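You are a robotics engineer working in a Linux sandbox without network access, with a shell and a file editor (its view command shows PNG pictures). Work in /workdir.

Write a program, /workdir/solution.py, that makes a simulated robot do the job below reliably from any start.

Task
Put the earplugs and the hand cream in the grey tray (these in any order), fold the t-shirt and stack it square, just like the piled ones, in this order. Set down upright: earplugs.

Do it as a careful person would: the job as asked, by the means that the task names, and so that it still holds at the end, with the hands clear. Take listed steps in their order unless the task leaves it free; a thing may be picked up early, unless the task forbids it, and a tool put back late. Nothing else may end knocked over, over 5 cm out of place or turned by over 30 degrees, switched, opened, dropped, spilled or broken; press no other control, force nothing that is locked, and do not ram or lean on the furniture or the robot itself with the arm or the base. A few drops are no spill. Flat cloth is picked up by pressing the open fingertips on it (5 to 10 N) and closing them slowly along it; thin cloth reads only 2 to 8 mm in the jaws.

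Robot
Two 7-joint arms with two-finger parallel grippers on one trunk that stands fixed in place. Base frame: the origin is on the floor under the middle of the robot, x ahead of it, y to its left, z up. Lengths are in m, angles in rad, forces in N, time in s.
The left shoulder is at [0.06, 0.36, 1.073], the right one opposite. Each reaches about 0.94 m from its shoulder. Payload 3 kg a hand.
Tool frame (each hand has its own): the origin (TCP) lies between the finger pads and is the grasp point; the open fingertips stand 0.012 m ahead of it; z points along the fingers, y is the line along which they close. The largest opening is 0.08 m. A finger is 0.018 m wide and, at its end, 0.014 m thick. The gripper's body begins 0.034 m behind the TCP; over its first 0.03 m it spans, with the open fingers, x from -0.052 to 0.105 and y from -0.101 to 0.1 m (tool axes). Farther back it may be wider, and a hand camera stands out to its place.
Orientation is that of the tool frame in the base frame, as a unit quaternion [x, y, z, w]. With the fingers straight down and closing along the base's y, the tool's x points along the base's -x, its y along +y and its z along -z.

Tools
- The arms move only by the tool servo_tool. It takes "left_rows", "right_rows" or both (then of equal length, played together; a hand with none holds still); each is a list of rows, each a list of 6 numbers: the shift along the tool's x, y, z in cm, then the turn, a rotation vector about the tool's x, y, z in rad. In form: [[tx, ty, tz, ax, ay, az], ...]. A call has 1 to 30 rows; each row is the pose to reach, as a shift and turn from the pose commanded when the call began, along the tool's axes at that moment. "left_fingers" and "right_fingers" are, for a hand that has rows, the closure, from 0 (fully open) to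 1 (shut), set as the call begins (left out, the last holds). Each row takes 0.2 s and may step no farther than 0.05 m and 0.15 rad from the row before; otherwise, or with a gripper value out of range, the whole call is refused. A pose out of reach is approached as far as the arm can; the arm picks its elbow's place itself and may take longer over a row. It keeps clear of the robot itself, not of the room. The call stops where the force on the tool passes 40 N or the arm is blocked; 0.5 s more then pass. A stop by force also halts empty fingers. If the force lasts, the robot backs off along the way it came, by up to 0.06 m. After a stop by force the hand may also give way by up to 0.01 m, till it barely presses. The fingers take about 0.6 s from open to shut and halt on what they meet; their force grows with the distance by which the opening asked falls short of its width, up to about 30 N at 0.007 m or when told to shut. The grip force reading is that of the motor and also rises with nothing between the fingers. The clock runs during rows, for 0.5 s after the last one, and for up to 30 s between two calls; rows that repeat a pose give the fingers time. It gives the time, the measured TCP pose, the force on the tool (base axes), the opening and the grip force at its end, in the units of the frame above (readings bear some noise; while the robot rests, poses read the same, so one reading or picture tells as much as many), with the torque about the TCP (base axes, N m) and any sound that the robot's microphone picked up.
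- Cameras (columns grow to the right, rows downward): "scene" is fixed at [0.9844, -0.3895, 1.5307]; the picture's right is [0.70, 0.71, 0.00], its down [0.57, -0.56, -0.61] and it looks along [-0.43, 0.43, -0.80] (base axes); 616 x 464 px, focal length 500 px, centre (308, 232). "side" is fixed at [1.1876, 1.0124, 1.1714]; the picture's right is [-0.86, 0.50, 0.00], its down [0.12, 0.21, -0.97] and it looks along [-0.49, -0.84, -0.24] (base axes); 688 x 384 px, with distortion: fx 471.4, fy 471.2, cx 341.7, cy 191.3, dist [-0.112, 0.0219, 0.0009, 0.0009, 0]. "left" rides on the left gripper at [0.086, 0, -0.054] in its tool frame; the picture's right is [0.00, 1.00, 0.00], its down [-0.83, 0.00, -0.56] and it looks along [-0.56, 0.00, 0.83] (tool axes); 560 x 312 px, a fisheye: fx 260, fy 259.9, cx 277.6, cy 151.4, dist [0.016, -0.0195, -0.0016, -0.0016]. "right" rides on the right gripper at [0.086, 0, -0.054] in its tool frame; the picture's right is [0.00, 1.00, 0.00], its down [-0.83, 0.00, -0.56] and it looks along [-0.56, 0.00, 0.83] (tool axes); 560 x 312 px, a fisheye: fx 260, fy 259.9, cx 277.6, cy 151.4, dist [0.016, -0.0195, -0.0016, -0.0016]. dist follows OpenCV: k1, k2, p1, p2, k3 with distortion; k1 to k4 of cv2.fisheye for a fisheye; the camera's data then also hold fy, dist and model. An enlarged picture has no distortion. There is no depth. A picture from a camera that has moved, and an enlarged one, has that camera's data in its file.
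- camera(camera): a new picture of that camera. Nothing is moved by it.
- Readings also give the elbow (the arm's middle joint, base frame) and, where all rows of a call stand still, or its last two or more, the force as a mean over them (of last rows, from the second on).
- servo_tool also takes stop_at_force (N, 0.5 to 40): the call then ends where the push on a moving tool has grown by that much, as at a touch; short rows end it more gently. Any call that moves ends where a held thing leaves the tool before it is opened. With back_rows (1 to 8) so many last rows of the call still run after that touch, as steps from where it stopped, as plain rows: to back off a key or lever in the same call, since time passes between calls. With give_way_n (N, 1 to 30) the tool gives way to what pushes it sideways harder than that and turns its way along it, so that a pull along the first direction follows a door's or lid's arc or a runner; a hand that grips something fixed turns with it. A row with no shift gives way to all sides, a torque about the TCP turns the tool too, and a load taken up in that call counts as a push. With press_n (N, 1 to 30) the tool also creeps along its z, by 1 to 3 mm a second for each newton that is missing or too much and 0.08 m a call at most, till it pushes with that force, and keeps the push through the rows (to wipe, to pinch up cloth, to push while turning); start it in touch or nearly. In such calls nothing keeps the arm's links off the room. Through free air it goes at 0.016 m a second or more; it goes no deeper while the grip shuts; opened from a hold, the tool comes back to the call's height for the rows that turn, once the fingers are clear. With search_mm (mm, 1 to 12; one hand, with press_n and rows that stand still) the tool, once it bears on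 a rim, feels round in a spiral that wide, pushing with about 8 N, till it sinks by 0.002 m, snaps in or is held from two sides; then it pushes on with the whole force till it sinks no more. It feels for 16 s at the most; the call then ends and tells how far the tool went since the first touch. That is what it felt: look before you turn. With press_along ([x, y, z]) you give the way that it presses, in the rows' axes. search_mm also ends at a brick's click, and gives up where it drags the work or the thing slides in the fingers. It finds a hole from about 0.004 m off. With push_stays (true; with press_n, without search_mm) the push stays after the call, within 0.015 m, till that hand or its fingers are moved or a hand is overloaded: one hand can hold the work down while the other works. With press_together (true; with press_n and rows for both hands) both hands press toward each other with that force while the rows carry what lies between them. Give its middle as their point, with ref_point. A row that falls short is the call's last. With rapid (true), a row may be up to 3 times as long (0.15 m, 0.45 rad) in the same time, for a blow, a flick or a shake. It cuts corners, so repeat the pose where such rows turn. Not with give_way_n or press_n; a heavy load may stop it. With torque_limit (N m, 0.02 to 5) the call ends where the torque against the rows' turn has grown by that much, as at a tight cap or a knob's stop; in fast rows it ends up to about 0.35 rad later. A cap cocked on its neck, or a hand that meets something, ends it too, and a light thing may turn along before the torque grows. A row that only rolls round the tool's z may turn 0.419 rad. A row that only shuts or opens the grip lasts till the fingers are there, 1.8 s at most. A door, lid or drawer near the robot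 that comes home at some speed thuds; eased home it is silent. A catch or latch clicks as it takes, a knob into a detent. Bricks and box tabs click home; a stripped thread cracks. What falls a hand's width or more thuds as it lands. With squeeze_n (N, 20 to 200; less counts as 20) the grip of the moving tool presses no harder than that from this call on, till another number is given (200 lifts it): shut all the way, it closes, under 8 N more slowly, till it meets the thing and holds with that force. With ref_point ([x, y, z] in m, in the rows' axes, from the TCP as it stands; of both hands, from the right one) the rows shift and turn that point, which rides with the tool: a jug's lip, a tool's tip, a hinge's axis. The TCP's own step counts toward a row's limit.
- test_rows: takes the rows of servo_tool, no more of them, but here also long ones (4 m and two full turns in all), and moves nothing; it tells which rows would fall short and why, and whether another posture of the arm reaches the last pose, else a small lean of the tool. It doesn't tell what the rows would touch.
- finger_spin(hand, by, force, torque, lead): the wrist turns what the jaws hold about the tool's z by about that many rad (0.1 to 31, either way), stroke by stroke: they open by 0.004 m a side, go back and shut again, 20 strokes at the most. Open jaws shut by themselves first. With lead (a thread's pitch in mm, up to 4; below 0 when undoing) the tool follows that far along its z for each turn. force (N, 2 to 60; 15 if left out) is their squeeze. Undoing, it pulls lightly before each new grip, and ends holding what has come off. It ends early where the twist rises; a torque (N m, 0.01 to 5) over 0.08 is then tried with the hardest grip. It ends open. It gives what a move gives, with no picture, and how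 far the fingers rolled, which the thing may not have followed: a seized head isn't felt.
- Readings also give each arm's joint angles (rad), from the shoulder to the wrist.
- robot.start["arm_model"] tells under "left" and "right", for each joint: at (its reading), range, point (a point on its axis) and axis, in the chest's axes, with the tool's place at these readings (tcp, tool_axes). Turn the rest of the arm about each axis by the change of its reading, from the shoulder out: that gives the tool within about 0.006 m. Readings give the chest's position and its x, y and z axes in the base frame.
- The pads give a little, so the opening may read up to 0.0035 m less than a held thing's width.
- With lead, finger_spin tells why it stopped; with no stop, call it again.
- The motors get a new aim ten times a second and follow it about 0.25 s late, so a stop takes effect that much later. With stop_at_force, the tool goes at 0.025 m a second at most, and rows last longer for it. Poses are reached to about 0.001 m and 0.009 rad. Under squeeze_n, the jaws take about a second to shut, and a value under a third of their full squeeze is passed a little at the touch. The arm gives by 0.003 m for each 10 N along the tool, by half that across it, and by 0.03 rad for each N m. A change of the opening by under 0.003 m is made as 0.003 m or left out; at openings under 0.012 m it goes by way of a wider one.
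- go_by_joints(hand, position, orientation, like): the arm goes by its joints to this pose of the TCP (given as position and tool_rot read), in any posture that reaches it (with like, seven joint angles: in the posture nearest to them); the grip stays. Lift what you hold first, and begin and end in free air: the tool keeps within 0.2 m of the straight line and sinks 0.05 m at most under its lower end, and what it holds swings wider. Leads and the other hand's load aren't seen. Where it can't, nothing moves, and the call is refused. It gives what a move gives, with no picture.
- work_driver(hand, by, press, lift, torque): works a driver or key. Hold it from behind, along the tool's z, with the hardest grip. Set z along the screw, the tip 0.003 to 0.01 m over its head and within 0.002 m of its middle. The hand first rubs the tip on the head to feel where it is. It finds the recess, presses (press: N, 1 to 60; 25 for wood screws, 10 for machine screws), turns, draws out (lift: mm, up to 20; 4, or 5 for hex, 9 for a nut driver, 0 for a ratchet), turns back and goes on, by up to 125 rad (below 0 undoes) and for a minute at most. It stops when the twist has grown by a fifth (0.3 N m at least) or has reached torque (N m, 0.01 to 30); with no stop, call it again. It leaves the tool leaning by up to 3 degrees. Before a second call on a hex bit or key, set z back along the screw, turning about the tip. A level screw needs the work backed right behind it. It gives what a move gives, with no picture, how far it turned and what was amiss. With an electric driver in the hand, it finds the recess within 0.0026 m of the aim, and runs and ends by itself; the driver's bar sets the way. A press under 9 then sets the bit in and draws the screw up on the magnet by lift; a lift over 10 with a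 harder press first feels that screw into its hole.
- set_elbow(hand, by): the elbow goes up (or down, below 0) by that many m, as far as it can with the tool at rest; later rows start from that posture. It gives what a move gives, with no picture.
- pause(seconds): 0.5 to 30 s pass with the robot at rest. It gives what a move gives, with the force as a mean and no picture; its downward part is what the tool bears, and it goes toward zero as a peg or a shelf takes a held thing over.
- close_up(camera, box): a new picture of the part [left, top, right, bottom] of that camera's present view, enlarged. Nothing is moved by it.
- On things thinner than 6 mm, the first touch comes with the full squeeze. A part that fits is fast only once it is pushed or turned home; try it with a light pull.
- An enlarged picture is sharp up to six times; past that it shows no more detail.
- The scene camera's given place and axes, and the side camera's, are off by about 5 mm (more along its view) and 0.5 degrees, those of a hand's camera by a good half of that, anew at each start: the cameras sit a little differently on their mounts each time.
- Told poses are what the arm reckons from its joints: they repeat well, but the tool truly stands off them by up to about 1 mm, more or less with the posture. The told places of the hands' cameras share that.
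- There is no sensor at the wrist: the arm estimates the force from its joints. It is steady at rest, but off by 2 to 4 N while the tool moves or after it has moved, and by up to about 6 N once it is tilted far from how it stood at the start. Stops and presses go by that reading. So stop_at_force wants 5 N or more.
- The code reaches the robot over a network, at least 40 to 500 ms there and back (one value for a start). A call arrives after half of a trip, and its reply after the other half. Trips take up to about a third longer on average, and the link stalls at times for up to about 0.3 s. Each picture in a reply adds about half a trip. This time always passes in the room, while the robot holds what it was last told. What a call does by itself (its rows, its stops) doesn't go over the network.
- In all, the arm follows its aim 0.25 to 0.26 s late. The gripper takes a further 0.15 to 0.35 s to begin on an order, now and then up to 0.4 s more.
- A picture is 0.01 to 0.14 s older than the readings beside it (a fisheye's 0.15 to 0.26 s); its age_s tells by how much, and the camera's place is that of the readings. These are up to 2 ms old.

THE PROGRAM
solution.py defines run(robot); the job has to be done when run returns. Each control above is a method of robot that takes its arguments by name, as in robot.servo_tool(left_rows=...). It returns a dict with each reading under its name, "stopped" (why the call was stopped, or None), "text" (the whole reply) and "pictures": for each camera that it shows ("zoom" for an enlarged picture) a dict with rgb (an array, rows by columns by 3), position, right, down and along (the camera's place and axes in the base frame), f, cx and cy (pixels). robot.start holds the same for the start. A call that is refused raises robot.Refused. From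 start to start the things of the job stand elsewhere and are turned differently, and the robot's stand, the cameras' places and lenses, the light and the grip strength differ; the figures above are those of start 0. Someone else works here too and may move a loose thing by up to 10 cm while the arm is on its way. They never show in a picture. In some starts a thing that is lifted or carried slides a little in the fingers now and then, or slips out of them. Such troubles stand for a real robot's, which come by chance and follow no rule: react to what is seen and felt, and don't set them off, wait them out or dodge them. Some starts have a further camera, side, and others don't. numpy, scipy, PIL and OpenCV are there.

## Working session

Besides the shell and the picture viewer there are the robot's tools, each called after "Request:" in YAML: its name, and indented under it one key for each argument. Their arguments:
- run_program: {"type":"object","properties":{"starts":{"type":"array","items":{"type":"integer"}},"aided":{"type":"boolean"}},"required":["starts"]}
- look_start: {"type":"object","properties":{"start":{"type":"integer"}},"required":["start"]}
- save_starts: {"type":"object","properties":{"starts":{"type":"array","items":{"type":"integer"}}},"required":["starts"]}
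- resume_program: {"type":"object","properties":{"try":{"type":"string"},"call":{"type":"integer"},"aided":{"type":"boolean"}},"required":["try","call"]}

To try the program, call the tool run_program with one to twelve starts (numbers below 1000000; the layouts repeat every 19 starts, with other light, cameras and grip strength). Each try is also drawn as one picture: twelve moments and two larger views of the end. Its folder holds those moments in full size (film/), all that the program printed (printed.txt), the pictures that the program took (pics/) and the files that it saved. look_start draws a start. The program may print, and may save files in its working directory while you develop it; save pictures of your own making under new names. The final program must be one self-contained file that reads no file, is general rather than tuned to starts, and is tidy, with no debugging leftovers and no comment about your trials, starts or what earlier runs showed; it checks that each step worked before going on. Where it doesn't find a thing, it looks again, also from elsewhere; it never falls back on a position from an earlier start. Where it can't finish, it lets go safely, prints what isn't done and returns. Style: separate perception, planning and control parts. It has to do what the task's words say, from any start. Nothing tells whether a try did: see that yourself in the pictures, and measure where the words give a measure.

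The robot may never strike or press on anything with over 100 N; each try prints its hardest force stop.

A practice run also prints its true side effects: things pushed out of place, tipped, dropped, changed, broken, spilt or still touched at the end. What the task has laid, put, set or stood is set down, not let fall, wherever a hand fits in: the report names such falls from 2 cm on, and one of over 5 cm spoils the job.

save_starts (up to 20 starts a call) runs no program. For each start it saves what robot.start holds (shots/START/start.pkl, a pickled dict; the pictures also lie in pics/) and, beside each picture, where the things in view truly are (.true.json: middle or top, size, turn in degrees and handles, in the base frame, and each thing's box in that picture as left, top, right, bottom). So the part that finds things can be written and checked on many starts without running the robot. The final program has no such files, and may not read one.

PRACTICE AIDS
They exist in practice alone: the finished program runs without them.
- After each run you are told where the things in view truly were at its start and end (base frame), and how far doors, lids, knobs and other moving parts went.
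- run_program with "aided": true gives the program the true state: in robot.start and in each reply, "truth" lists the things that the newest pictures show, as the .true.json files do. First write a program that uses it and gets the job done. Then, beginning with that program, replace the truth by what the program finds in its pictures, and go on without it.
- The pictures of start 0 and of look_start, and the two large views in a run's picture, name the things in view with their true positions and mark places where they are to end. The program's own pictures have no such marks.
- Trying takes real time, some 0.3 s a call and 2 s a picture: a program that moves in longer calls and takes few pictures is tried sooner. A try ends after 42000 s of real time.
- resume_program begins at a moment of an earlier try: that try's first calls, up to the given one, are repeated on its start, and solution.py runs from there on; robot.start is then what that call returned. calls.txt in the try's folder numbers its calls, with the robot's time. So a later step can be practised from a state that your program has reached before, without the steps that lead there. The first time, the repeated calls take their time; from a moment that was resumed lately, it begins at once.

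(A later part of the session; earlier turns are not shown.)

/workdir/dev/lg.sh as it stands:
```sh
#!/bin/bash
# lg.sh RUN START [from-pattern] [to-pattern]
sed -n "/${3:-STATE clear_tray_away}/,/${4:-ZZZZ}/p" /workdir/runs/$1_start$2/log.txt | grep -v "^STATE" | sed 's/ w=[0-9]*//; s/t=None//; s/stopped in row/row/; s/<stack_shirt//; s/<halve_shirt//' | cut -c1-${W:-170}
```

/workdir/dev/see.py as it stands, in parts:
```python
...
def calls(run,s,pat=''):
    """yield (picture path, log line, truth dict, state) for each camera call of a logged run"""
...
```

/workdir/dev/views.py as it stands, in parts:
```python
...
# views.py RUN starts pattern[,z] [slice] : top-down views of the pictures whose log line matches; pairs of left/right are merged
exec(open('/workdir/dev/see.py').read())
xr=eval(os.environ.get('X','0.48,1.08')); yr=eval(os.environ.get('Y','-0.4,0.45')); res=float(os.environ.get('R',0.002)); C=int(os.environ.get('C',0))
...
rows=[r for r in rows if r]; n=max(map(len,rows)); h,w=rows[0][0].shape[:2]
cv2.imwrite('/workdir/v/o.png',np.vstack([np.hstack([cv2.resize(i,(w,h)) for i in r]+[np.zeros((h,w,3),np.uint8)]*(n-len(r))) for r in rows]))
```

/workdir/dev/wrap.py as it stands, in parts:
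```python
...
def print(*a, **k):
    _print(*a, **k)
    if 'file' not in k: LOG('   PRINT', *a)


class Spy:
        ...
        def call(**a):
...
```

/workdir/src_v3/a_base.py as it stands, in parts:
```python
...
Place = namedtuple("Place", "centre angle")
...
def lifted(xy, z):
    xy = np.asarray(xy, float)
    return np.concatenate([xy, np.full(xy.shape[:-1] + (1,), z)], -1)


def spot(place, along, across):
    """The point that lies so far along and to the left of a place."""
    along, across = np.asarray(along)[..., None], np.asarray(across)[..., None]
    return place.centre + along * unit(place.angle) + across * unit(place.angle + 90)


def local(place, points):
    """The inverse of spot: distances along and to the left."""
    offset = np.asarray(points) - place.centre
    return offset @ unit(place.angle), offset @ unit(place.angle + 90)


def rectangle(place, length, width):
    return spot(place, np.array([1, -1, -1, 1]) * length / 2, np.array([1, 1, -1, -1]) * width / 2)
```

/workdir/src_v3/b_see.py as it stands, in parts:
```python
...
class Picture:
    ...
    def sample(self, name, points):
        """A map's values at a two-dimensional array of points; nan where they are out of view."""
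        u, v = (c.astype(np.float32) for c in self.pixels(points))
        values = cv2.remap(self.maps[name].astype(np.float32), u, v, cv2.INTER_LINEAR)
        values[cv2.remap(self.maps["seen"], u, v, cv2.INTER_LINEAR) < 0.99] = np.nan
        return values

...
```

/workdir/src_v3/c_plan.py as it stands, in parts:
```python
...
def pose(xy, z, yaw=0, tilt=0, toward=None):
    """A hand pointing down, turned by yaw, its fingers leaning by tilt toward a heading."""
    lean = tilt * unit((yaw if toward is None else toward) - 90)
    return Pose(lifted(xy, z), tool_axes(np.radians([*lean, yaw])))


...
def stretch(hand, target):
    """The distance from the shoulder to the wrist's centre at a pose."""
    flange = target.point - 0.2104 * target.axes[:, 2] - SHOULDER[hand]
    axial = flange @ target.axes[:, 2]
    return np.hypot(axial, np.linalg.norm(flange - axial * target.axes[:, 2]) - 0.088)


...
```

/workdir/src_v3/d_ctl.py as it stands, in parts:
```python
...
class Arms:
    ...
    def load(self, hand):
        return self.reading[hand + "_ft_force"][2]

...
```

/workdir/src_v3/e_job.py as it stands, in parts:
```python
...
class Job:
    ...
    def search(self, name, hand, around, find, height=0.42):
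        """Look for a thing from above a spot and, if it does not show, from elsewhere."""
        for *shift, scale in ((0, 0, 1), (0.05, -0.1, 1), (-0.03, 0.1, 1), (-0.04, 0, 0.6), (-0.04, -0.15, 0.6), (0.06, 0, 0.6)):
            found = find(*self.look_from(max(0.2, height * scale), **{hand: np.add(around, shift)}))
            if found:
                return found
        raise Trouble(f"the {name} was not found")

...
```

```bash
cd /workdir && for s in 48 50 51 54 55 56 49 52 53 58 59; do echo "== $s"; sed -n '/STATE smooth/,/STATE return_pile/p' runs/039_start$s/log.txt | grep -E "# p|drag<return_pile|T folded" | grep -v "touch_down\|rise<" | sed 's/np.float64//g; s/Place(centre=array//g; s/ w=[0-9]*//; s/ q[-0-9.,]*//g; s/\(\.[0-9]\{3\}\)[0-9]*/\1/g' | grep -v ",0.749 " | cut -c1-150; done; W=200 dev/lg.sh 039 57 "STATE slide_pile" | tail -32 | cut -c1-190
```

```text
== 48
      T folded work t-shirt 0.645,-0.443,0.769 -154.0
   # push ([ 0.564, -0.273]), angle=(-65.577)) ([ 0.606, -0.701]), angle=(-10.353)) ([ 0.784, -0.71 ]), angle=(-10.353))
      T folded work t-shirt 0.809,-0.701,0.769 -98.0
   # pile ([ 0.791, -0.706]), angle=(-7.738)) home ([ 0.783, -0.711]), angle=(-8.217))
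== 50
      T folded work t-shirt 0.652,-0.441,0.769 -153.0
   # push ([ 0.524, -0.292]), angle=(-63.914)) ([ 0.644, -0.696]), angle=(-0.650)) ([ 0.822, -0.647]), angle=(-0.650))
      T folded work t-shirt 0.844,-0.596,0.769 -91.0
   # pile ([ 0.824, -0.61 ]), angle=(-2.497)) home ([ 0.821, -0.647]), angle=(0.448))
   # push ([ 0.649, -0.587]), angle=(-2.497)) ([ 0.66 , -0.599]), angle=(-0.617)) ([ 0.836, -0.616]), angle=(-0.617))
== 51
      T folded work t-shirt 0.645,-0.442,0.769 -154.0
   # push ([ 0.541, -0.281]), angle=(-67.118)) ([ 0.605, -0.658]), angle=(-14.246)) ([ 0.787, -0.662]), angle=(-14.246))
      T folded work t-shirt 0.808,-0.663,0.769 -103.0
   # pile ([ 0.79 , -0.664]), angle=(-13.807)) home ([ 0.787, -0.662]), angle=(-13.186))
== 54
      T folded work t-shirt 0.647,-0.444,0.769 -153.0
   # push ([ 0.531, -0.294]), angle=(-63.157)) ([ 0.621, -0.675]), angle=(-8.797)) ([ 0.802, -0.662]), angle=(-8.797))
      T folded work t-shirt 0.826,-0.655,0.769 -98.0
   # pile ([ 0.808, -0.666]), angle=(-9.439)) home ([ 0.802, -0.663]), angle=(-7.654))
== 55
      T folded work t-shirt 0.643,-0.451,0.769 -151.0
   # push ([ 0.473, -0.305]), angle=(-52.298)) ([ 0.591, -0.599]), angle=(-3.933)) ([ 0.771, -0.556]), angle=(-3.933))
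      T folded work t-shirt 0.798,-0.517,0.769 -94.0
   # pile ([ 0.759, -0.518]), angle=(2.999)) home ([ 0.771, -0.557]), angle=(-2.945))
   # push ([ 0.579, -0.473]), angle=(2.999)) ([ 0.601, -0.487]), angle=(4.210)) ([ 0.781, -0.527]), angle=(4.210))
      T folded work t-shirt 0.806,-0.518,0.769 -92.0
   # pile ([ 0.768, -0.52 ]), angle=(4.400)) home ([ 0.771, -0.557]), angle=(-2.945))
   # push ([ 0.587, -0.478]), angle=(4.400)) ([ 0.599, -0.484]), angle=(4.667)) ([ 0.78 , -0.523]), angle=(4.667))
== 56
      T folded work t-shirt 0.653,-0.439,0.769 -153.0
   # push ([ 0.576, -0.261]), angle=(-59.661)) ([ 0.587, -0.632]), angle=(-20.757)) ([ 0.75 , -0.702]), angle=(-20.757))
      T folded work t-shirt 0.785,-0.658,0.769 -104.0
   # pile ([ 0.766, -0.671]), angle=(-11.514)) home ([ 0.739, -0.707]), angle=(-0.258))
   # push ([ 0.592, -0.635]), angle=(-11.514)) ([ 0.592, -0.635]), angle=(-11.514)) ([ 0.766, -0.671]), angle=(-11.514))
[140] drag<return_pile<put_back 9 t=267.0 | r 0.711,-0.609,0.822 F1,-0,-1 o19.9 g0
[145] drag<return_pile<put_back 5 t=273.5 | r 0.674,-0.657,0.797 F4,2,4 o19.6 g0
      T folded work t-shirt 0.785,-0.658,0.769 -104.0
   # pile ([ 0.76 , -0.672]), angle=(-10.012)) home ([ 0.739, -0.707]), angle=(-0.258))
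   # push ([ 0.585, -0.641]), angle=(-10.012)) ([ 0.585, -0.641]), angle=(-10.012)) ([ 0.76 , -0.672]), angle=(-10.012))
[149] drag<return_pile<put_back 9 t=279.4 | r 0.704,-0.614,0.822 F0,-0,0 o20.2 g0
[154] drag<return_pile<put_back 4 t=285.7 | r 0.674,-0.657,0.797 F1,1,6 o19.9 g0
      T folded work t-shirt 0.785,-0.658,0.769 -104.0
   # pile ([ 0.755, -0.674]), angle=(-8.256)) home ([ 0.739, -0.707]), angle=(-0.258))
   # push ([ 0.58 , -0.648]), angle=(-8.256)) ([ 0.58 , -0.648]), angle=(-8.256)) ([ 0.755, -0.674]), angle=(-8.256))
== 49
      T folded work t-shirt 0.652,-0.442,0.769 -153.0
   # push ([ 0.529, -0.234]), angle=(-63.174)) ([ 0.635, -0.662]), angle=(-6.220)) ([ 0.815, -0.648]), angle=(-6.220))
      T folded work t-shirt 0.846,-0.635,0.769 -91.0
   # pile ([ 0.8  , -0.634]), angle=(-1.286)) home ([ 0.814, -0.649]), angle=(-4.931))
== 52
      T folded work t-shirt 0.634,-0.361,0.769 -150.0
   # push ([ 0.583, -0.174]), angle=(-63.601)) ([ 0.619, -0.698]), angle=(-10.663)) ([ 0.793, -0.734]), angle=(-10.663))
      T folded work t-shirt 0.821,-0.703,0.769 -91.0
   # pile ([ 0.803, -0.711]), angle=(-0.508)) home ([ 0.789, -0.735]), angle=(3.558))
== 53
      T folded work t-shirt 0.655,-0.442,0.769 -153.0
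   # push ([ 0.534, -0.205]), angle=(-59.706)) ([ 0.588, -0.609]), angle=(-2.655)) ([ 0.765, -0.599]), angle=(-2.655))
      T folded work t-shirt 0.804,-0.562,0.769 -94.0
   # pile ([ 0.733, -0.553]), angle=(2.002)) home ([ 0.76 , -0.602]), angle=(6.917))
   # push ([ 0.555, -0.506]), angle=(2.002)) ([ 0.593, -0.532]), angle=(4.354)) ([ 0.772, -0.568]), angle=(4.354))
      T folded work t-shirt 0.822,-0.571,0.769 -93.0
   # pile ([ 0.751, -0.56 ]), angle=(3.786)) home ([ 0.76 , -0.602]), angle=(6.917))
   # push ([ 0.571, -0.52 ]), angle=(3.786)) ([ 0.592, -0.534]), angle=(5.085)) ([ 0.772, -0.568]), angle=(5.085))
[166] drag<return_pile<put_back 9 t=347.0 | r 0.719,-0.563,0.821 F0,-1,1 o20.0 g0
[173] drag<return_pile<put_back 4 t=357.0 | r 0.728,-0.604,0.798 F1,4,8 o20.4 g1
      T folded work t-shirt 0.822,-0.571,0.769 -93.0
   # pile ([ 0.747, -0.574]), angle=(1.606)) home ([ 0.76 , -0.602]), angle=(6.917))
   # push ([ 0.57 , -0.566]), angle=(1.606)) ([ 0.591, -0.587]), angle=(5.022)) ([ 0.767, -0.582]), angle=(5.022))
      T folded work t-shirt 0.822,-0.571,0.769 -93.0
   # pile ([ 0.74 , -0.574]), angle=(1.910)) home ([ 0.76 , -0.602]), angle=(6.917))
== 58
      T folded work t-shirt 0.621,-0.353,0.769 -151.0
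   # push ([ 0.498, -0.182]), angle=(-62.725)) ([ 0.649, -0.609]), angle=(-3.442)) ([ 0.828, -0.58 ]), angle=(-3.442))
      T folded work t-shirt 0.850,-0.573,0.769 -92.0
   # pile ([ 0.83 , -0.578]), angle=(-2.250)) home ([ 0.828, -0.581]), angle=(-2.496))
== 59
      T folded work t-shirt 0.648,-0.436,0.769 -152.0
      T folded work t-shirt 0.648,-0.436,0.769 -152.0
      T folded work t-shirt 0.648,-0.436,0.769 -152.0
      T folded work t-shirt 0.648,-0.436,0.769 -152.0
      T folded work t-shirt 0.648,-0.436,0.769 -152.0
   # push ([ 0.546, -0.17 ]), angle=(-65.353)) ([ 0.595, -0.671]), angle=(-1.272)) ([ 0.773, -0.664]), angle=(-1.272))
      T folded work t-shirt 0.849,-0.659,0.769 -84.0
      T folded work t-shirt 0.849,-0.659,0.769 -84.0
   # pile ([ 0.81 , -0.666]), angle=(3.997)) home ([ 0.771, -0.665]), angle=(6.450))
   # push ([ 0.632, -0.678]), angle=(3.997)) ([ 0.632, -0.678]), angle=(3.997)) ([ 0.81 , -0.666]), angle=(3.997))
[125] set_fingers<release<pinch 1 t=236.3 | r 0.601,0.167,0.759 F-2,3,2 o40.3 g0 q0.6,1.0,0.2,1.4,-0.5,0.5,0.7
[126] release<pinch<fold_onto_pile 1 t=237.1 | r 0.601,0.167,0.759 F-2,3,2 o40.3 g0 q0.6,1.0,0.2,1.4,-0.5,0.5,0.7
Traceback (most recent call last):
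  File "solution.py", line 1304, in run
    dev(robot)
    ~~~^^^^^^^
  File "solution.py", line 1344, in dev
    _final_run(Spy(robot))
    ~~~~~~~~~~^^^^^^^^^^^^
  File "solution.py", line 1235, in run
    job.stack_shirt()
    ~~~~~~~~~~~~~~~^^
  File "solution.py", line 1211, in stack_shirt
    self.fold_onto_pile(collar, length)
    ~~~~~~~~~~~~~~~~~~~^^^^^^^^^^^^^^^^
  File "solution.py", line 1313, in run
    out = inner(job, *a, **k)
  File "solution.py", line 1146, in fold_onto_pile
    self.pinch({"left": pose(far, z, -180, lean, 0), "right": pose(near, z, 25, 15)},
    ~~~~~~~~~~^^^^^^^^^^^^^^^^^^^^^^^^^^^^^^^^^^^^^^^^^^^^^^^^^^^^^^^^^^^^^^^^^^^^^^^
  File "solution.py", line 1048, in pinch
    self.arms.release(list(targets), 0.04, (0, 0, 0.04))
    ~~~~~~~~~~~~~~~~~^^^^^^^^^^^^^^^^^^^^^^^^^^^^^^^^^^^
  File "solution.py", line 778, in release
    self.move({hand: shifted(self.pose(hand), away) for hand in hands})
    ~~~~~~~~~^^^^^^^^^^^^^^^^^^^^^^^^^^^^^^^^^^^^^^^^^^^^^^^^^^^^^^^^^^
  File "solution.py", line 746, in move
    raise Trouble(f"the {hand} hand did not get where it should")
<run_path>.Trouble: the right hand did not get where it should
```

```bash
cd /workdir && cat > dev/fin.py <<'EOF'
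#!/usr/bin/env python3
# fin.py RUN starts : the shirt's true rectangle in the pile's frame at each picture after laying
import sys,re,numpy as np
for rs in sys.argv[2].split(','):
    run,s=rs.split(':') if ':' in rs else (sys.argv[1],rs)
    L=open(f'/workdir/runs/{run}_start{s}/log.txt').read().split('\n'); last=None; call=''; seen=None
    for i,l in enumerate(L):
        if l.startswith('['): call=l.split(' t=')[0]
        m=re.match(r'      T hem (\S+) (\S+) cuff (\S+) (\S+) neck (\S+) top (\S+) C (.*)',l)
        if m and eval(m[5])[1]<-0.3 and float(m[6])>0.79:
            for k in L[max(0,i-4):i+5]:
                p=re.match(r'      T folded work t-shirt (\S+) (\S+)',k)
                if p and eval(p[1])[2]>0.76: seen=(np.array(eval(p[1]))[:2],np.radians(float(p[2])+90))
            if not seen: continue
            c,a=seen; R=np.array([[np.cos(a),np.sin(a)],[-np.sin(a),np.cos(a)]]); f=lambda t:R@(np.array(eval(t))[:2]-c)*100
            C=np.array([f(t) for t in m[7].split()]); al=np.sort(C[:,0]); ac=np.sort(C[:,1])
            e=C[1]-C[0]; ang=(np.degrees(np.arctan2(e[1],e[0]))+45)%90-45
            o=f"len {al[2:].mean()-al[:2].mean():.1f} wid {ac[2:].mean()-ac[:2].mean():.1f} ang {ang:+.0f} | end {al[:2].mean()+18.6:+.1f} collar {al[2:].mean()-18.6:+.1f} right {ac[:2].mean()+14.3:+.1f} left {ac[2:].mean()-14.3:+.1f} | neck {f(m[5])[0]:.1f},{f(m[5])[1]:+.1f} hem {f(m[1])[0]:.0f},{f(m[1])[1]:+.0f} {f(m[2])[0]:.0f},{f(m[2])[1]:+.0f} top {float(m[6]):.3f}"
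            if o!=last: print(s,call[:22].ljust(22),o)
            last=o
EOF
python3 dev/fin.py 039 48,50,51,54,55,56,49,52,58; for s in 48 59; do grep -o " w=[0-9]*" runs/039_start$s/log.txt | sed -n '1p;$p' | tr '\n' ' '; done; echo; grep -n "^126\|^125\| 126" runs/039_start57/calls.txt | cut -c1-400; python3 - <<'EOF'
import json,glob
for t in json.load(open('/workdir/shots/3/pics/000_scene.true.json'))['things']:
    if 'shirt' in t['name']: print(t)
EOF
```

```text
48 [127] top<stack_shirt< len 34.1 wid 25.0 ang +6 | end +1.5 collar -1.6 right +0.6 left -3.0 | neck 18.4,-3.2 hem 5,-5 9,-6 top 0.833
48 [132] top<stack_shirt< len 34.5 wid 24.9 ang +6 | end +0.9 collar -1.8 right +0.8 left -2.9 | neck 18.2,-3.1 hem 4,-5 9,-6 top 0.821
48 [140] search<see_pile< len 34.4 wid 24.9 ang +7 | end +0.9 collar -1.8 right +0.8 left -2.9 | neck 18.2,-2.9 hem 5,-5 9,-6 top 0.823
50 [140] top<stack_shirt< len 33.2 wid 24.5 ang +6 | end +1.3 collar -2.7 right +0.7 left -3.4 | neck 17.9,-2.5 hem 7,-4 9,-5 top 0.836
50 [145] top<stack_shirt< len 33.9 wid 24.3 ang +7 | end +0.5 collar -2.8 right +0.8 left -3.5 | neck 17.7,-2.3 hem 7,-4 9,-5 top 0.827
50 [153] search<see_pile< len 33.8 wid 24.4 ang -3 | end +0.5 collar -2.8 right +0.7 left -3.5 | neck 17.7,-2.5 hem 7,-4 9,-5 top 0.828
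51 [138] top<stack_shirt< len 31.8 wid 25.4 ang +11 | end +1.0 collar -4.4 right +1.1 left -2.2 | neck 12.0,-1.5 hem 12,-1 12,-6 top 0.826
51 [143] top<stack_shirt< len 31.3 wid 26.0 ang +9 | end +1.4 collar -4.5 right +1.0 left -1.6 | neck 12.0,-1.5 hem 12,-1 12,-6 top 0.821
51 [151] search<see_pile< len 31.3 wid 26.1 ang +9 | end +1.4 collar -4.4 right +0.9 left -1.6 | neck 12.3,-1.6 hem 12,-1 12,-6 top 0.821
54 [134] top<stack_shirt< len 33.2 wid 26.9 ang +2 | end +2.9 collar -1.1 right +0.4 left -1.3 | neck 18.4,-2.8 hem 14,+1 11,-7 top 0.820
54 [139] top<stack_shirt< len 33.3 wid 26.9 ang +2 | end +2.9 collar -1.1 right +0.4 left -1.3 | neck 18.4,-2.8 hem 14,+1 11,-7 top 0.820
54 [147] search<see_pile< len 32.7 wid 27.5 ang +1 | end +2.8 collar -1.7 right -0.2 left -1.3 | neck 18.5,-3.1 hem 14,+1 11,-8 top 0.820
55 [131] top<stack_shirt< len 33.8 wid 23.9 ang +10 | end +0.1 collar -3.3 right +0.3 left -4.3 | neck 17.8,-3.4 hem 5,-6 10,-4 top 0.841
55 [136] top<stack_shirt< len 33.8 wid 22.6 ang +15 | end -1.1 collar -4.5 right +3.1 left -3.0 | neck 15.1,-0.7 hem 4,-5 7,-2 top 0.825
55 [144] search<see_pile< len 33.8 wid 22.7 ang +9 | end -1.0 collar -4.4 right +2.9 left -3.0 | neck 15.1,-0.6 hem 4,-5 7,-2 top 0.825
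55 [149] search<see_pile< len 34.1 wid 22.2 ang +8 | end -1.2 collar -4.4 right +2.9 left -3.5 | neck 15.1,-0.9 hem 4,-5 7,-2 top 0.827
56 [126] top<stack_shirt< len 32.3 wid 26.5 ang +3 | end +2.5 collar -2.4 right -0.7 left -2.8 | neck 18.4,-2.6 hem 9,-4 11,-6 top 0.837
56 [131] top<stack_shirt< len 31.9 wid 27.2 ang +6 | end +1.7 collar -3.7 right -0.3 left -1.6 | neck 17.7,-1.5 hem 8,-3 10,-5 top 0.824
56 [139] search<see_pile< len 31.8 wid 27.3 ang +6 | end +1.8 collar -3.6 right -0.3 left -1.6 | neck 17.8,-1.3 hem 8,-3 10,-5 top 0.824
56 [148] search<see_pile< len 33.0 wid 23.3 ang -3 | end +1.6 collar -2.5 right -1.3 left -6.6 | neck 16.8,-0.9 hem 8,-3 10,-5 top 0.831
56 [157] search<see_pile< len 32.0 wid 22.1 ang -1 | end +1.4 collar -3.8 right -1.4 left -7.9 | neck 15.3,-0.1 hem 8,-3 10,-5 top 0.832
49 [131] top<stack_shirt< len 32.8 wid 26.3 ang -0 | end -0.6 collar -5.0 right +0.2 left -2.0 | neck 16.2,-0.7 hem -4,-6 -16,+8 top 0.848
49 [136] top<stack_shirt< len 32.3 wid 24.5 ang +1 | end -4.3 collar -9.2 right +2.0 left -2.1 | neck 11.6,+2.8 hem -7,-5 -20,+8 top 0.824
49 [144] search<see_pile< len 31.8 wid 25.1 ang +4 | end -3.8 collar -9.2 right +1.7 left -1.8 | neck 11.7,+2.7 hem -7,-5 -20,+8 top 0.827
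52 [144] top<stack_shirt< len 35.1 wid 22.8 ang +2 | end +1.4 collar -0.7 right +2.0 left -3.8 | neck 17.6,-2.8 hem -4,-9 -12,+7 top 0.865
52 [149] top<stack_shirt< len 35.2 wid 22.9 ang +1 | end +0.8 collar -1.2 right +2.3 left -3.5 | neck 16.9,-2.4 hem -4,-8 -13,+8 top 0.849
52 [158] search<see_pile< len 34.9 wid 22.7 ang +3 | end +1.0 collar -1.3 right +2.2 left -3.7 | neck 16.8,-2.4 hem -4,-8 -13,+8 top 0.849
58 [138] top<stack_shirt< len 34.9 wid 25.1 ang +1 | end +0.2 collar -2.1 right +1.4 left -2.1 | neck 17.8,-2.5 hem -10,-11 -9,+3 top 0.846
58 [143] top<stack_shirt< len 36.7 wid 23.9 ang +1 | end -0.1 collar -0.6 right +2.8 left -2.0 | neck 17.7,-2.6 hem -10,-11 -9,+3 top 0.840
58 [151] search<see_pile< len 35.1 wid 25.4 ang +1 | end -0.2 collar -2.2 right +1.3 left -1.9 | neck 17.6,-2.8 hem -10,-11 -10,+3 top 0.841
 w=74643  w=78351  w=74665  w=79407 
125:125 236.3 s servo_tool
126:126 237.1 s servo_tool
{'name': 'work t-shirt', 'centre': [0.79, -0.291, 0.757], 'corners': [[0.93, -0.49, 0.742], [0.865, -0.019, 0.749], [0.688, -0.095, 0.741], [0.742, -0.522, 0.749]], 'top_z': 0.814, 'own_corners': [[0.758, -0.438, 0.742], [0.78, -0.432, 0.741], [0.596, -0.231, 0.741], [0.687, -0.324, 0.746]], 'lies_open': 0.32, 'neck': [0.854, -0.038, 0.746], 'box': [106, 144, 289, 328]}
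```

```bash
cd /workdir && ls runs/039_start54/film | tr '\n' ' '; python3 - <<'EOF'
import cv2,glob,numpy as np
ims=[]
for s in (48,50,51,54):
    f=sorted(glob.glob(f'/workdir/runs/039_start{s}/film/*'))
    print(f[-3:]); 
im=cv2.imread('/workdir/runs/039_start54/film.png'); print(im.shape)
EOF
```

```text
00_0s.png 01_20s.png 02_43s.png 03_61s.png 04_78s.png 05_95s.png 06_124s.png 07_154s.png 08_190s.png 09_225s.png 10_283s.png 11_319s.png ['/workdir/runs/039_start48/film/09_198s.png', '/workdir/runs/039_start48/film/10_237s.png', '/workdir/runs/039_start48/film/11_279s.png']
['/workdir/runs/039_start50/film/09_248s.png', '/workdir/runs/039_start50/film/10_308s.png', '/workdir/runs/039_start50/film/11_351s.png']
['/workdir/runs/039_start51/film/09_244s.png', '/workdir/runs/039_start51/film/10_310s.png', '/workdir/runs/039_start51/film/11_358s.png']
['/workdir/runs/039_start54/film/09_225s.png', '/workdir/runs/039_start54/film/10_283s.png', '/workdir/runs/039_start54/film/11_319s.png']
(1000, 1280, 3)
```

View /workdir/runs/039_start54/film.png

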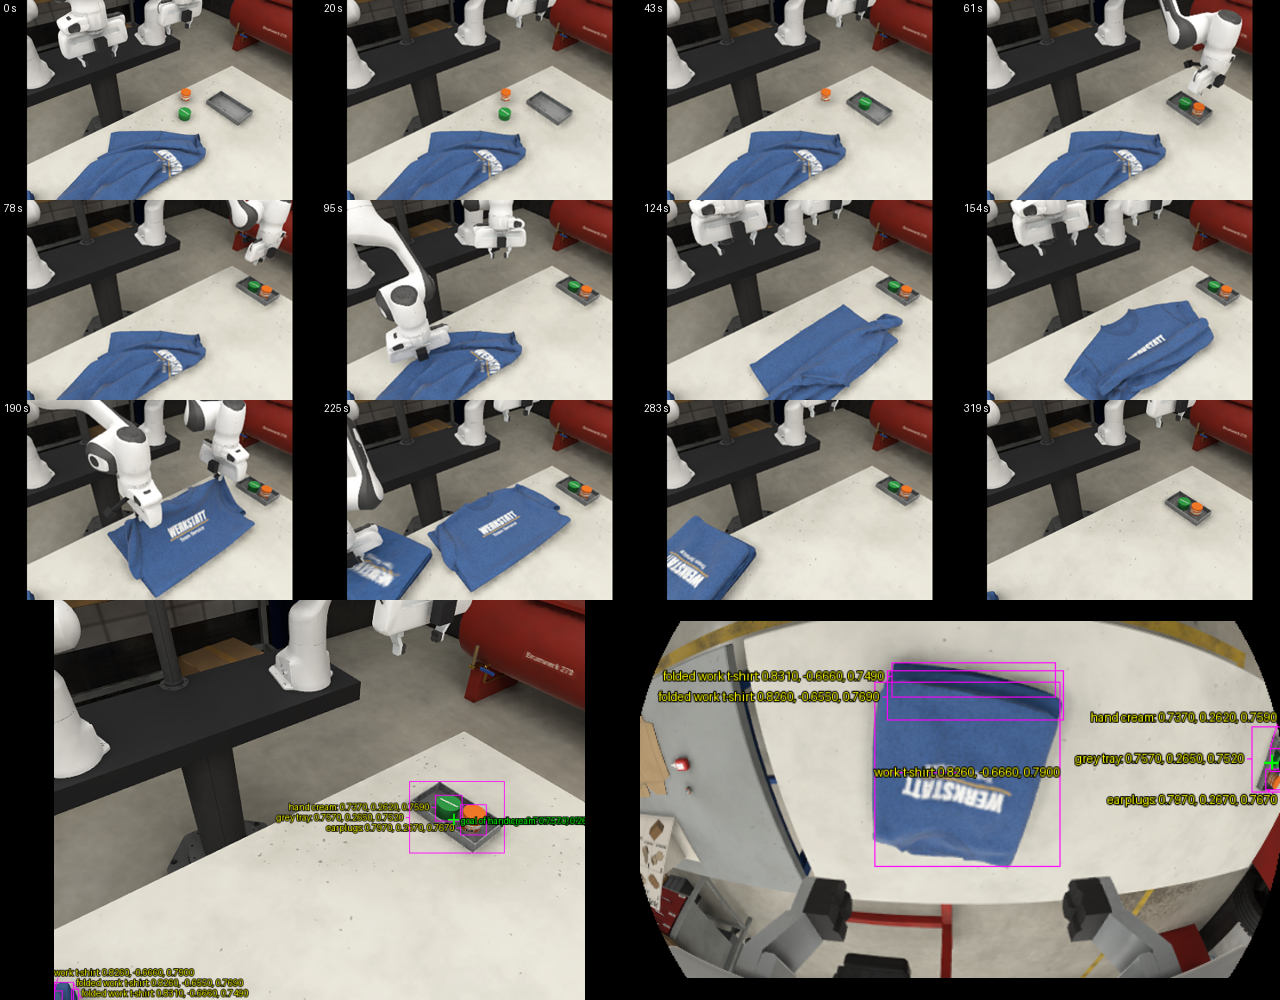

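```bash
cd /workdir && cat > dev/pv.py <<'EOF'
#!/usr/bin/env python3
# pv.py RUN starts pattern[,z] index : views in the pile's true frame (collar up)
exec(open('/workdir/dev/see.py').read())
pat,z=(sys.argv[3]+',0.80').split(',')[:2]; z=float(z); res=float(os.environ.get('R',0.0011)); C=int(os.environ.get('C',4)); ims=[]
for rs in sys.argv[2].split(','):
    run,s=rs.split(':') if ':' in rs else (sys.argv[1],rs)
    al=list(calls(run,s,'')); pile=None; sel=[]
    for p,f,l,T,st in al:
        if 'pile' in T: pile=T['pile']
        if re.search(pat,l) and pile is not None: sel.append((p,f,l,T,pile))
    for k in sys.argv[4].split(','):
        if not -len(sel)<=int(k)<len(sel): ims.append(None); continue
        p,f,l,T,pile=sel[int(k)]; pl=Place(pile[:2],pile[3]+90)
        a=np.arange(0.235,-0.235,-res); b=np.arange(0.2,-0.2,-res); pts=spot(pl,a[:,None]+0*b,b[None]+0*a[:,None]); ch=[]
        for c in range(3): p.maps['c']=p.maps['rgb'][...,c]; ch.append(np.nan_to_num(p.sample('c',lifted(pts,z))))
        im=np.stack(ch[::-1],-1).clip(0,255); im=np.ascontiguousarray((255*(im/255)**float(os.environ.get('G',0.9))).astype(np.uint8))
        px=lambda u,v:(int(round((0.2-v)/res)),int(round((0.235-u)/res)))
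        cv2.rectangle(im,px(0.186,0.143),px(-0.186,-0.143),(0,200,255),1)
        cv2.rectangle(im,px(0.161,0.118),px(-0.161,-0.118),(0,120,255),1)
        cv2.line(im,px(0.235,0),px(0.15,0),(0,0,255),1); cv2.line(im,px(0.05,0),px(-0.05,0),(0,0,255),1)
        for kk,col in (('hem',(0,255,255)),('cuff',(255,0,255)),('neck',(0,255,0))):
            for q in T.get(kk,[]): cv2.circle(im,px(*local(pl,q[:2])),3,col,1)
        for col,t in(((0,0,0),3),((0,255,255),1)): cv2.putText(im,f'{s} {l.split()[0]}',(4,14),0,0.45,col,t)
        ims.append(im)
z0=np.zeros_like(next(i for i in ims if i is not None)); ims=[z0 if i is None else i for i in ims]; ims+=[z0]*(-len(ims)%C)
cv2.imwrite('/workdir/v/o.png',np.vstack([np.hstack(ims[k:k+C]) for k in range(0,len(ims),C)]))
EOF
python3 dev/pv.py 039 48,50,51,54,55,56 "top,0.80" 0,1; cp v/o.png v/o1.png; python3 dev/pv.py 039 48,50,51,54 "slide_pile,0.779" -1
```

```text
(no output)
```

View /workdir/v/o1.png

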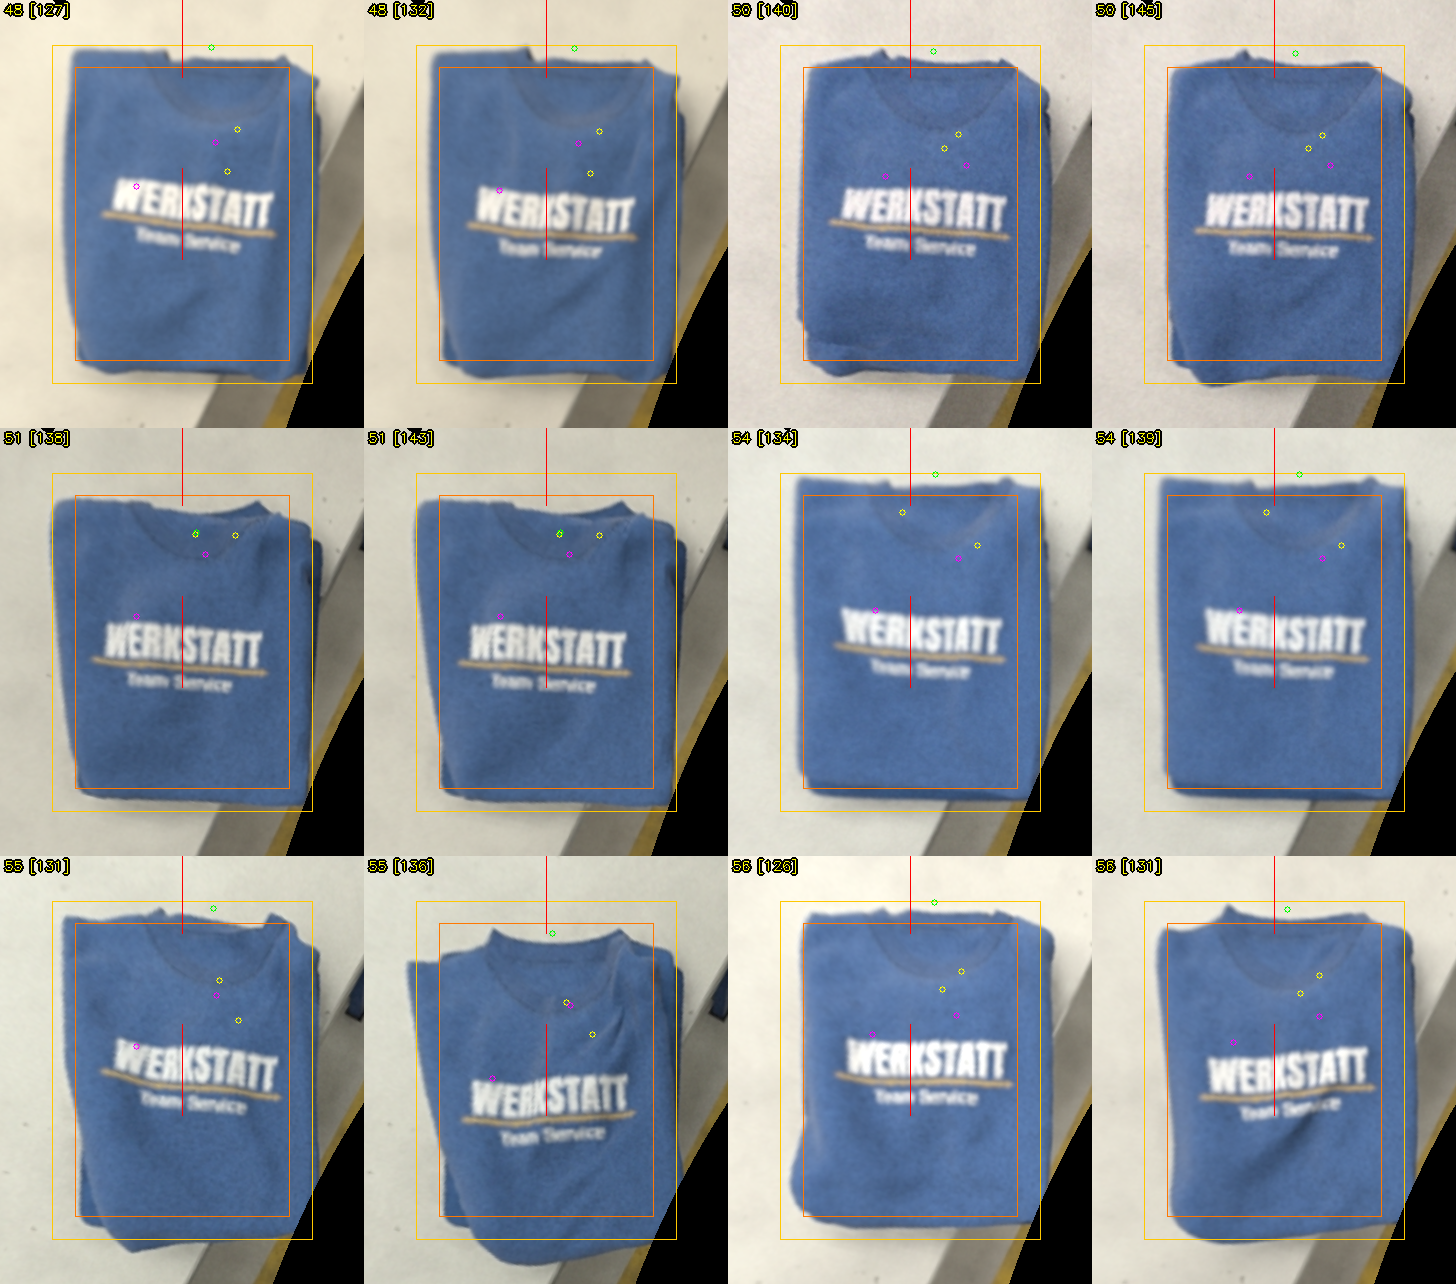

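View /workdir/v/o.png

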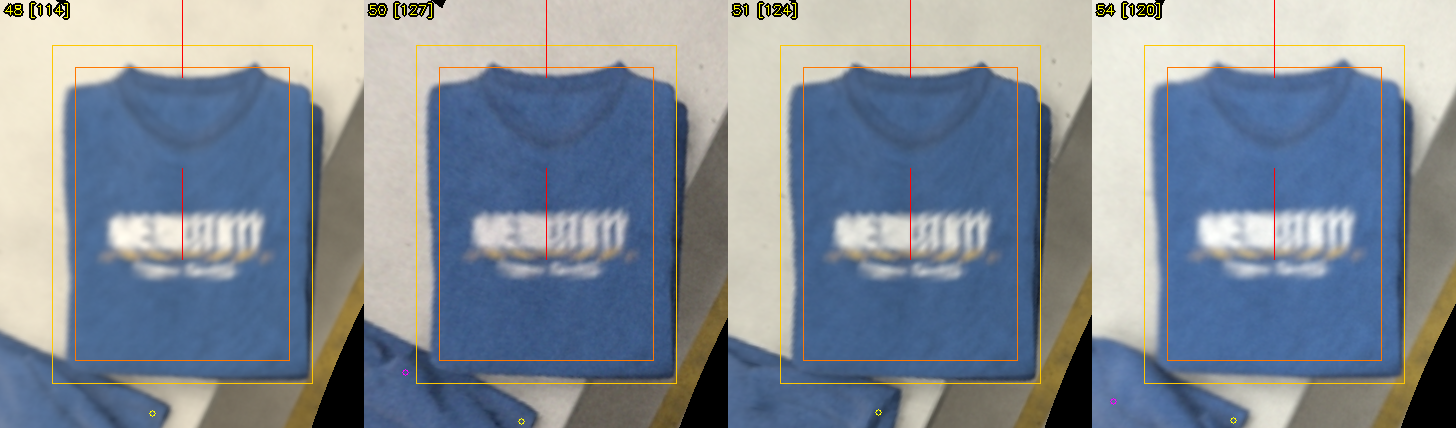

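```bash
cd /workdir && python3 - <<'EOF'
for f in ('a_base','b_see','c_plan'): exec(open(f'/workdir/src/{f}.py').read())
for x in (0.85,0.87,0.88,0.89,0.90,0.91):
    print(x,[(t,round(stretch('left',pose(np.array([x,0.17]),0.756,-180,t,0)),3)) for t in (12,20,28,36,44,52)])
EOF
for s in 59 54; do W=230 dev/lg.sh 039 $s "STATE slide_pile" "STATE fold_onto" | grep -v "   T " | sed 's/<fold_onto_pile//'; done; for s in 39 42 44; do W=200 dev/lg.sh 034 $s "fold_onto_pile" | grep -v "   T " | head -4;  done
```

```text
0.85 [(12, np.float64(0.696)), (20, np.float64(0.676)), (28, np.float64(0.661)), (36, np.float64(0.65)), (44, np.float64(0.645)), (52, np.float64(0.644))]
0.87 [(12, np.float64(0.715)), (20, np.float64(0.695)), (28, np.float64(0.68)), (36, np.float64(0.669)), (44, np.float64(0.663)), (52, np.float64(0.662))]
0.88 [(12, np.float64(0.725)), (20, np.float64(0.705)), (28, np.float64(0.689)), (36, np.float64(0.678)), (44, np.float64(0.672)), (52, np.float64(0.672))]
0.89 [(12, np.float64(0.734)), (20, np.float64(0.714)), (28, np.float64(0.698)), (36, np.float64(0.687)), (44, np.float64(0.682)), (52, np.float64(0.681))]
0.9 [(12, np.float64(0.744)), (20, np.float64(0.724)), (28, np.float64(0.708)), (36, np.float64(0.697)), (44, np.float64(0.691)), (52, np.float64(0.69))]
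0.91 [(12, np.float64(0.753)), (20, np.float64(0.733)), (28, np.float64(0.717)), (36, np.float64(0.706)), (44, np.float64(0.7)), (52, np.float64(0.699))]
[127] fold_onto_pile<dev 15 t=237.5 | l 0.871,0.173,0.862 F0,0,1 o50.0 g0 q0.1,1.1,0.2,1.1,-0.4,0.8,-2.7 | r 0.579,0.041,0.901 F-0,1,1 o50.0 g0 q0.6,0.4,0.0,2.0,-0.1,0.4,0.3
[128] pinch<pinch 7 t=240.4 | l 0.868,0.171,0.762 F1,-1,2 o50.0 g0 q-0.1,1.4,0.7,0.9,-1.0,0.8,-2.5 | r 0.611,0.169,0.763 F-1,2,2 o50.0 g0 q0.8,1.0,-0.0,1.4,-0.1,0.5,0.5
[129] touch_down<pinch<pinch 3 t=241.6 | l 0.870,0.171,0.759 F-0,-1,5 o50.0 g0 q-0.1,1.4,0.7,0.9,-1.0,0.8,-2.5 | r 0.612,0.169,0.759 F-1,2,4 o50.0 g0 q0.8,1.0,-0.0,1.4,-0.1,0.5,0.5
[130] touch_down<pinch<pinch 3 t=242.8 | l 0.871,0.171,0.759 F-2,-0,8 o50.0 g0 q-0.1,1.4,0.7,0.9,-1.0,0.8,-2.5 | r 0.613,0.170,0.758 F-3,1,8 o50.0 g0 q0.8,1.0,-0.0,1.4,-0.1,0.5,0.5
[131] set_fingers<pinch<pinch 1 t=248.4 | l 0.872,0.171,0.759 F0,2,10 o5.2 g8 q-0.1,1.4,0.7,0.9,-1.0,0.8,-2.5 | r 0.615,0.170,0.758 F1,1,9 o4.4 g32 q0.8,1.0,-0.0,1.4,-0.1,0.5,0.5
[132] fold_onto_pile<dev 22 t=254.2 | l 0.633,0.011,1.375 F2,-0,-1 o4.4 g5 q-0.5,0.2,1.1,1.4,-0.2,1.1,-1.0 | r 0.608,-0.252,1.374 F-1,2,0 o3.7 g32 q0.3,-0.3,-0.1,1.8,-0.0,1.0,-1.7
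[133] fold_onto_pile<dev 13 t=257.5 | l 0.469,-0.346,1.336 F3,-1,0 o4.1 g5 q0.6,0.7,0.9,1.0,-0.7,0.9,0.2 | r 0.583,-0.585,1.337 F0,2,1 o3.7 g32 q0.2,-0.3,-0.5,1.8,-0.2,1.0,-2.7
[134] fold_onto_pile<dev 12 t=260.6 | l 0.693,-0.237,1.037 F2,-1,2 o4.1 g5 q0.4,1.0,0.7,0.9,-0.7,0.8,-0.1 | r 0.807,-0.477,1.036 F-2,3,1 o3.7 g32 q0.2,0.5,-0.4,1.6,0.3,0.7,-2.8
[135] fold_onto_pile<dev 12 t=264.4 | l 0.468,-0.345,0.815 F1,-0,3 o4.4 g6 q0.7,1.2,0.6,0.9,-0.7,1.0,0.2 | r 0.580,-0.585,0.817 F-0,1,1 o3.7 g32 q0.0,0.5,-0.4,2.1,0.4,0.6,-3.1
[136] set_fingers<release 1 t=265.8 | l 0.467,-0.345,0.815 F1,-0,3 o40.3 g0 q0.7,1.2,0.6,0.9,-0.7,1.0,0.2 | r 0.580,-0.585,0.817 F-0,1,0 o40.0 g0 q0.0,0.5,-0.4,2.1,0.4,0.6,-3.1
[137] release 2 t=267.0 | l 0.450,-0.333,0.896 F0,-1,1 o40.3 g0 q0.6,1.0,0.7,1.1,-0.7,1.0,0.2 | r 0.562,-0.574,0.898 F-0,1,0 o40.0 g0 q0.1,0.3,-0.5,2.2,0.2,0.7,-3.0
[138] fold_onto_pile<dev 9 t=269.7 | l 0.499,0.200,1.101 F2,-0,2 o79.9 g0 q-0.4,-0.3,0.7,2.3,0.2,1.2,0.2 | r 0.520,-0.429,1.151 F0,2,0 o79.9 g0 q-0.0,-0.3,-0.1,2.2,-0.0,1.2,-0.1
[139] top<dev 1 t=270.5 | r 0.535,-0.429,1.160 F-0,2,1 o79.9 g0 q-0.0,-0.3,-0.1,2.1,-0.0,1.3,-0.1
[140] top<dev right 
[121] fold_onto_pile<dev 15 t=236.8 | l 0.854,0.177,0.862 F-0,2,-1 o49.8 g0 q0.1,1.0,0.2,1.1,-0.2,0.9,-2.8 | r 0.570,0.044,0.900 F-1,-2,0 o49.7 g0 q0.7,0.4,-0.1,2.0,-0.1,0.4,0.3
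[122] pinch<pinch 7 t=239.5 | l 0.850,0.176,0.762 F-1,2,-1 o49.8 g0 q0.0,1.3,0.4,1.0,-0.6,0.8,-2.7 | r 0.596,0.174,0.763 F-0,-2,1 o49.7 g0 q0.8,1.0,-0.1,1.4,-0.1,0.5,0.4
[123] touch_down<pinch<pinch 3 t=240.8 | l 0.853,0.176,0.758 F-3,2,9 o49.8 g0 q0.0,1.3,0.4,0.9,-0.6,0.8,-2.7 | r 0.598,0.174,0.759 F-0,-2,6 o49.7 g0 q0.8,1.0,-0.1,1.4,-0.1,0.5,0.4
[124] touch_down<pinch<pinch 3 t=242.1 | l 0.853,0.176,0.758 F-3,2,9 o49.8 g0 q0.0,1.3,0.4,0.9,-0.6,0.8,-2.7 | r 0.599,0.175,0.758 F-2,-2,7 o49.7 g0 q0.8,1.0,-0.1,1.4,-0.1,0.5,0.4
[125] set_fingers<pinch<pinch 1 t=244.6 | l 0.854,0.175,0.758 F-3,1,10 o5.0 g31 q0.0,1.3,0.4,0.9,-0.6,0.8,-2.7 | r 0.600,0.175,0.758 F2,-2,9 o7.0 g22 q0.8,1.0,-0.1,1.4,-0.1,0.5,0.4
[126] fold_onto_pile<dev 22 t=249.9 | l 0.635,0.008,1.374 F1,1,0 o4.6 g31 q0.0,0.1,0.6,1.4,-0.1,1.1,-1.1 | r 0.607,-0.249,1.376 F0,-2,-0 o6.4 g20 q0.4,-0.3,-0.2,1.8,-0.1,1.0,-1.7
[127] fold_onto_pile<dev 13 t=253.2 | l 0.471,-0.356,1.338 F0,0,-1 o4.3 g31 q0.7,0.6,0.6,0.9,-0.4,0.8,0.1 | r 0.583,-0.590,1.340 F-0,-2,1 o6.2 g20 q0.3,-0.3,-0.6,1.8,-0.3,1.1,-2.7
[128] fold_onto_pile<dev 12 t=256.4 | l 0.693,-0.246,1.037 F0,-0,-2 o4.3 g31 q0.5,1.0,0.5,0.9,-0.5,0.8,-0.2 | r 0.808,-0.482,1.038 F-3,-1,-0 o6.2 g20 q0.3,0.6,-0.5,1.5,0.4,0.8,-2.8
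[129] fold_onto_pile<dev 12 t=259.6 | l 0.467,-0.356,0.818 F1,-0,1 o4.2 g32 q0.8,1.2,0.4,0.9,-0.5,0.9,0.1 | r 0.581,-0.592,0.818 F-1,-0,2 o6.1 g19 q0.1,0.5,-0.5,2.1,0.5,0.6,-3.2
[130] set_fingers<release 1 t=265.3 | l 0.467,-0.355,0.819 F-0,1,1 o40.2 g0 q0.8,1.2,0.4,0.9,-0.5,0.9,0.1 | r 0.581,-0.592,0.818 F1,-1,1 o40.1 g0 q0.1,0.5,-0.5,2.1,0.5,0.6,-3.2
[131] release 2 t=267.2 | l 0.451,-0.344,0.898 F-1,2,-0 o40.2 g0 q0.8,1.0,0.4,1.1,-0.5,0.9,0.1 | r 0.566,-0.581,0.898 F0,-2,-1 o40.1 g0 q0.2,0.3,-0.6,2.2,0.3,0.7,-3.1
[132] fold_onto_pile<dev 9 t=270.1 | l 0.498,0.199,1.100 F-2,2,-1 o80.0 g0 q0.0,-0.3,0.3,2.3,0.1,1.1,0.3 | r 0.521,-0.436,1.151 F-0,-1,-1 o80.0 g0 q0.1,-0.3,-0.2,2.2,-0.1,1.3,-0.1
[133] top<dev 1 t=271.0 | r 0.534,-0.436,1.160 F-1,-0,0 o80.0 g0 q0.1,-0.3,-0.2,2.1,-0.1,1.3,-0.1
[134] top<dev right 
[120] fold_onto_pile<dev 15 t=250.2 | l 0.907,0.187,0.861 F-3,2,-2 o49.8 g0 | r 0.633,0.052,0.899 F0,1,1 o49.8 g0
[121] pinch<pinch<fold_onto_pile 7 t=251.4 | l 0.904,0.186,0.836 F-2,2,-1 o49.8 g0 | r 0.647,0.112,0.859 F-2,2,1 o49.8 g0
Traceback (most recent call last):
  File "solution.py", line 1224, in run
[120] fold_onto_pile<dev 15 t=224.6 | l 0.881,0.214,0.860 F2,-0,1 o49.9 g0 | r 0.579,0.058,0.903 F-0,0,0 o49.9 g0
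[121] pinch<pinch<fold_onto_pile 7 t=226.6 | l 0.879,0.215,0.763 F2,-0,1 o49.9 g0 | r 0.609,0.185,0.763 F-2,0,1 o49.9 g0
[122] touch_down<pinch<pinch 3 t=227.8 | l 0.881,0.214,0.758 F1,-1,8 o49.9 g0 | r 0.610,0.186,0.758 F-2,-1,6 o50.2 g0
[123] touch_down<pinch<pinch 3 t=229.0 | l 0.882,0.214,0.758 F2,-0,10 o49.9 g0 | r 0.610,0.186,0.758 F-2,-1,8 o50.2 g0
[133] fold_onto_pile<dev 15 t=242.2 | l 0.892,0.204,0.860 F-0,2,0 o50.0 g0 | r 0.609,0.057,0.900 F1,0,1 o50.0 g0
[134] pinch<pinch<fold_onto_pile 7 t=244.4 | l 0.888,0.203,0.813 F1,1,1 o50.0 g0 | r 0.630,0.160,0.831 F2,2,2 o50.0 g0
Traceback (most recent call last):
  File "solution.py", line 1224, in run
```

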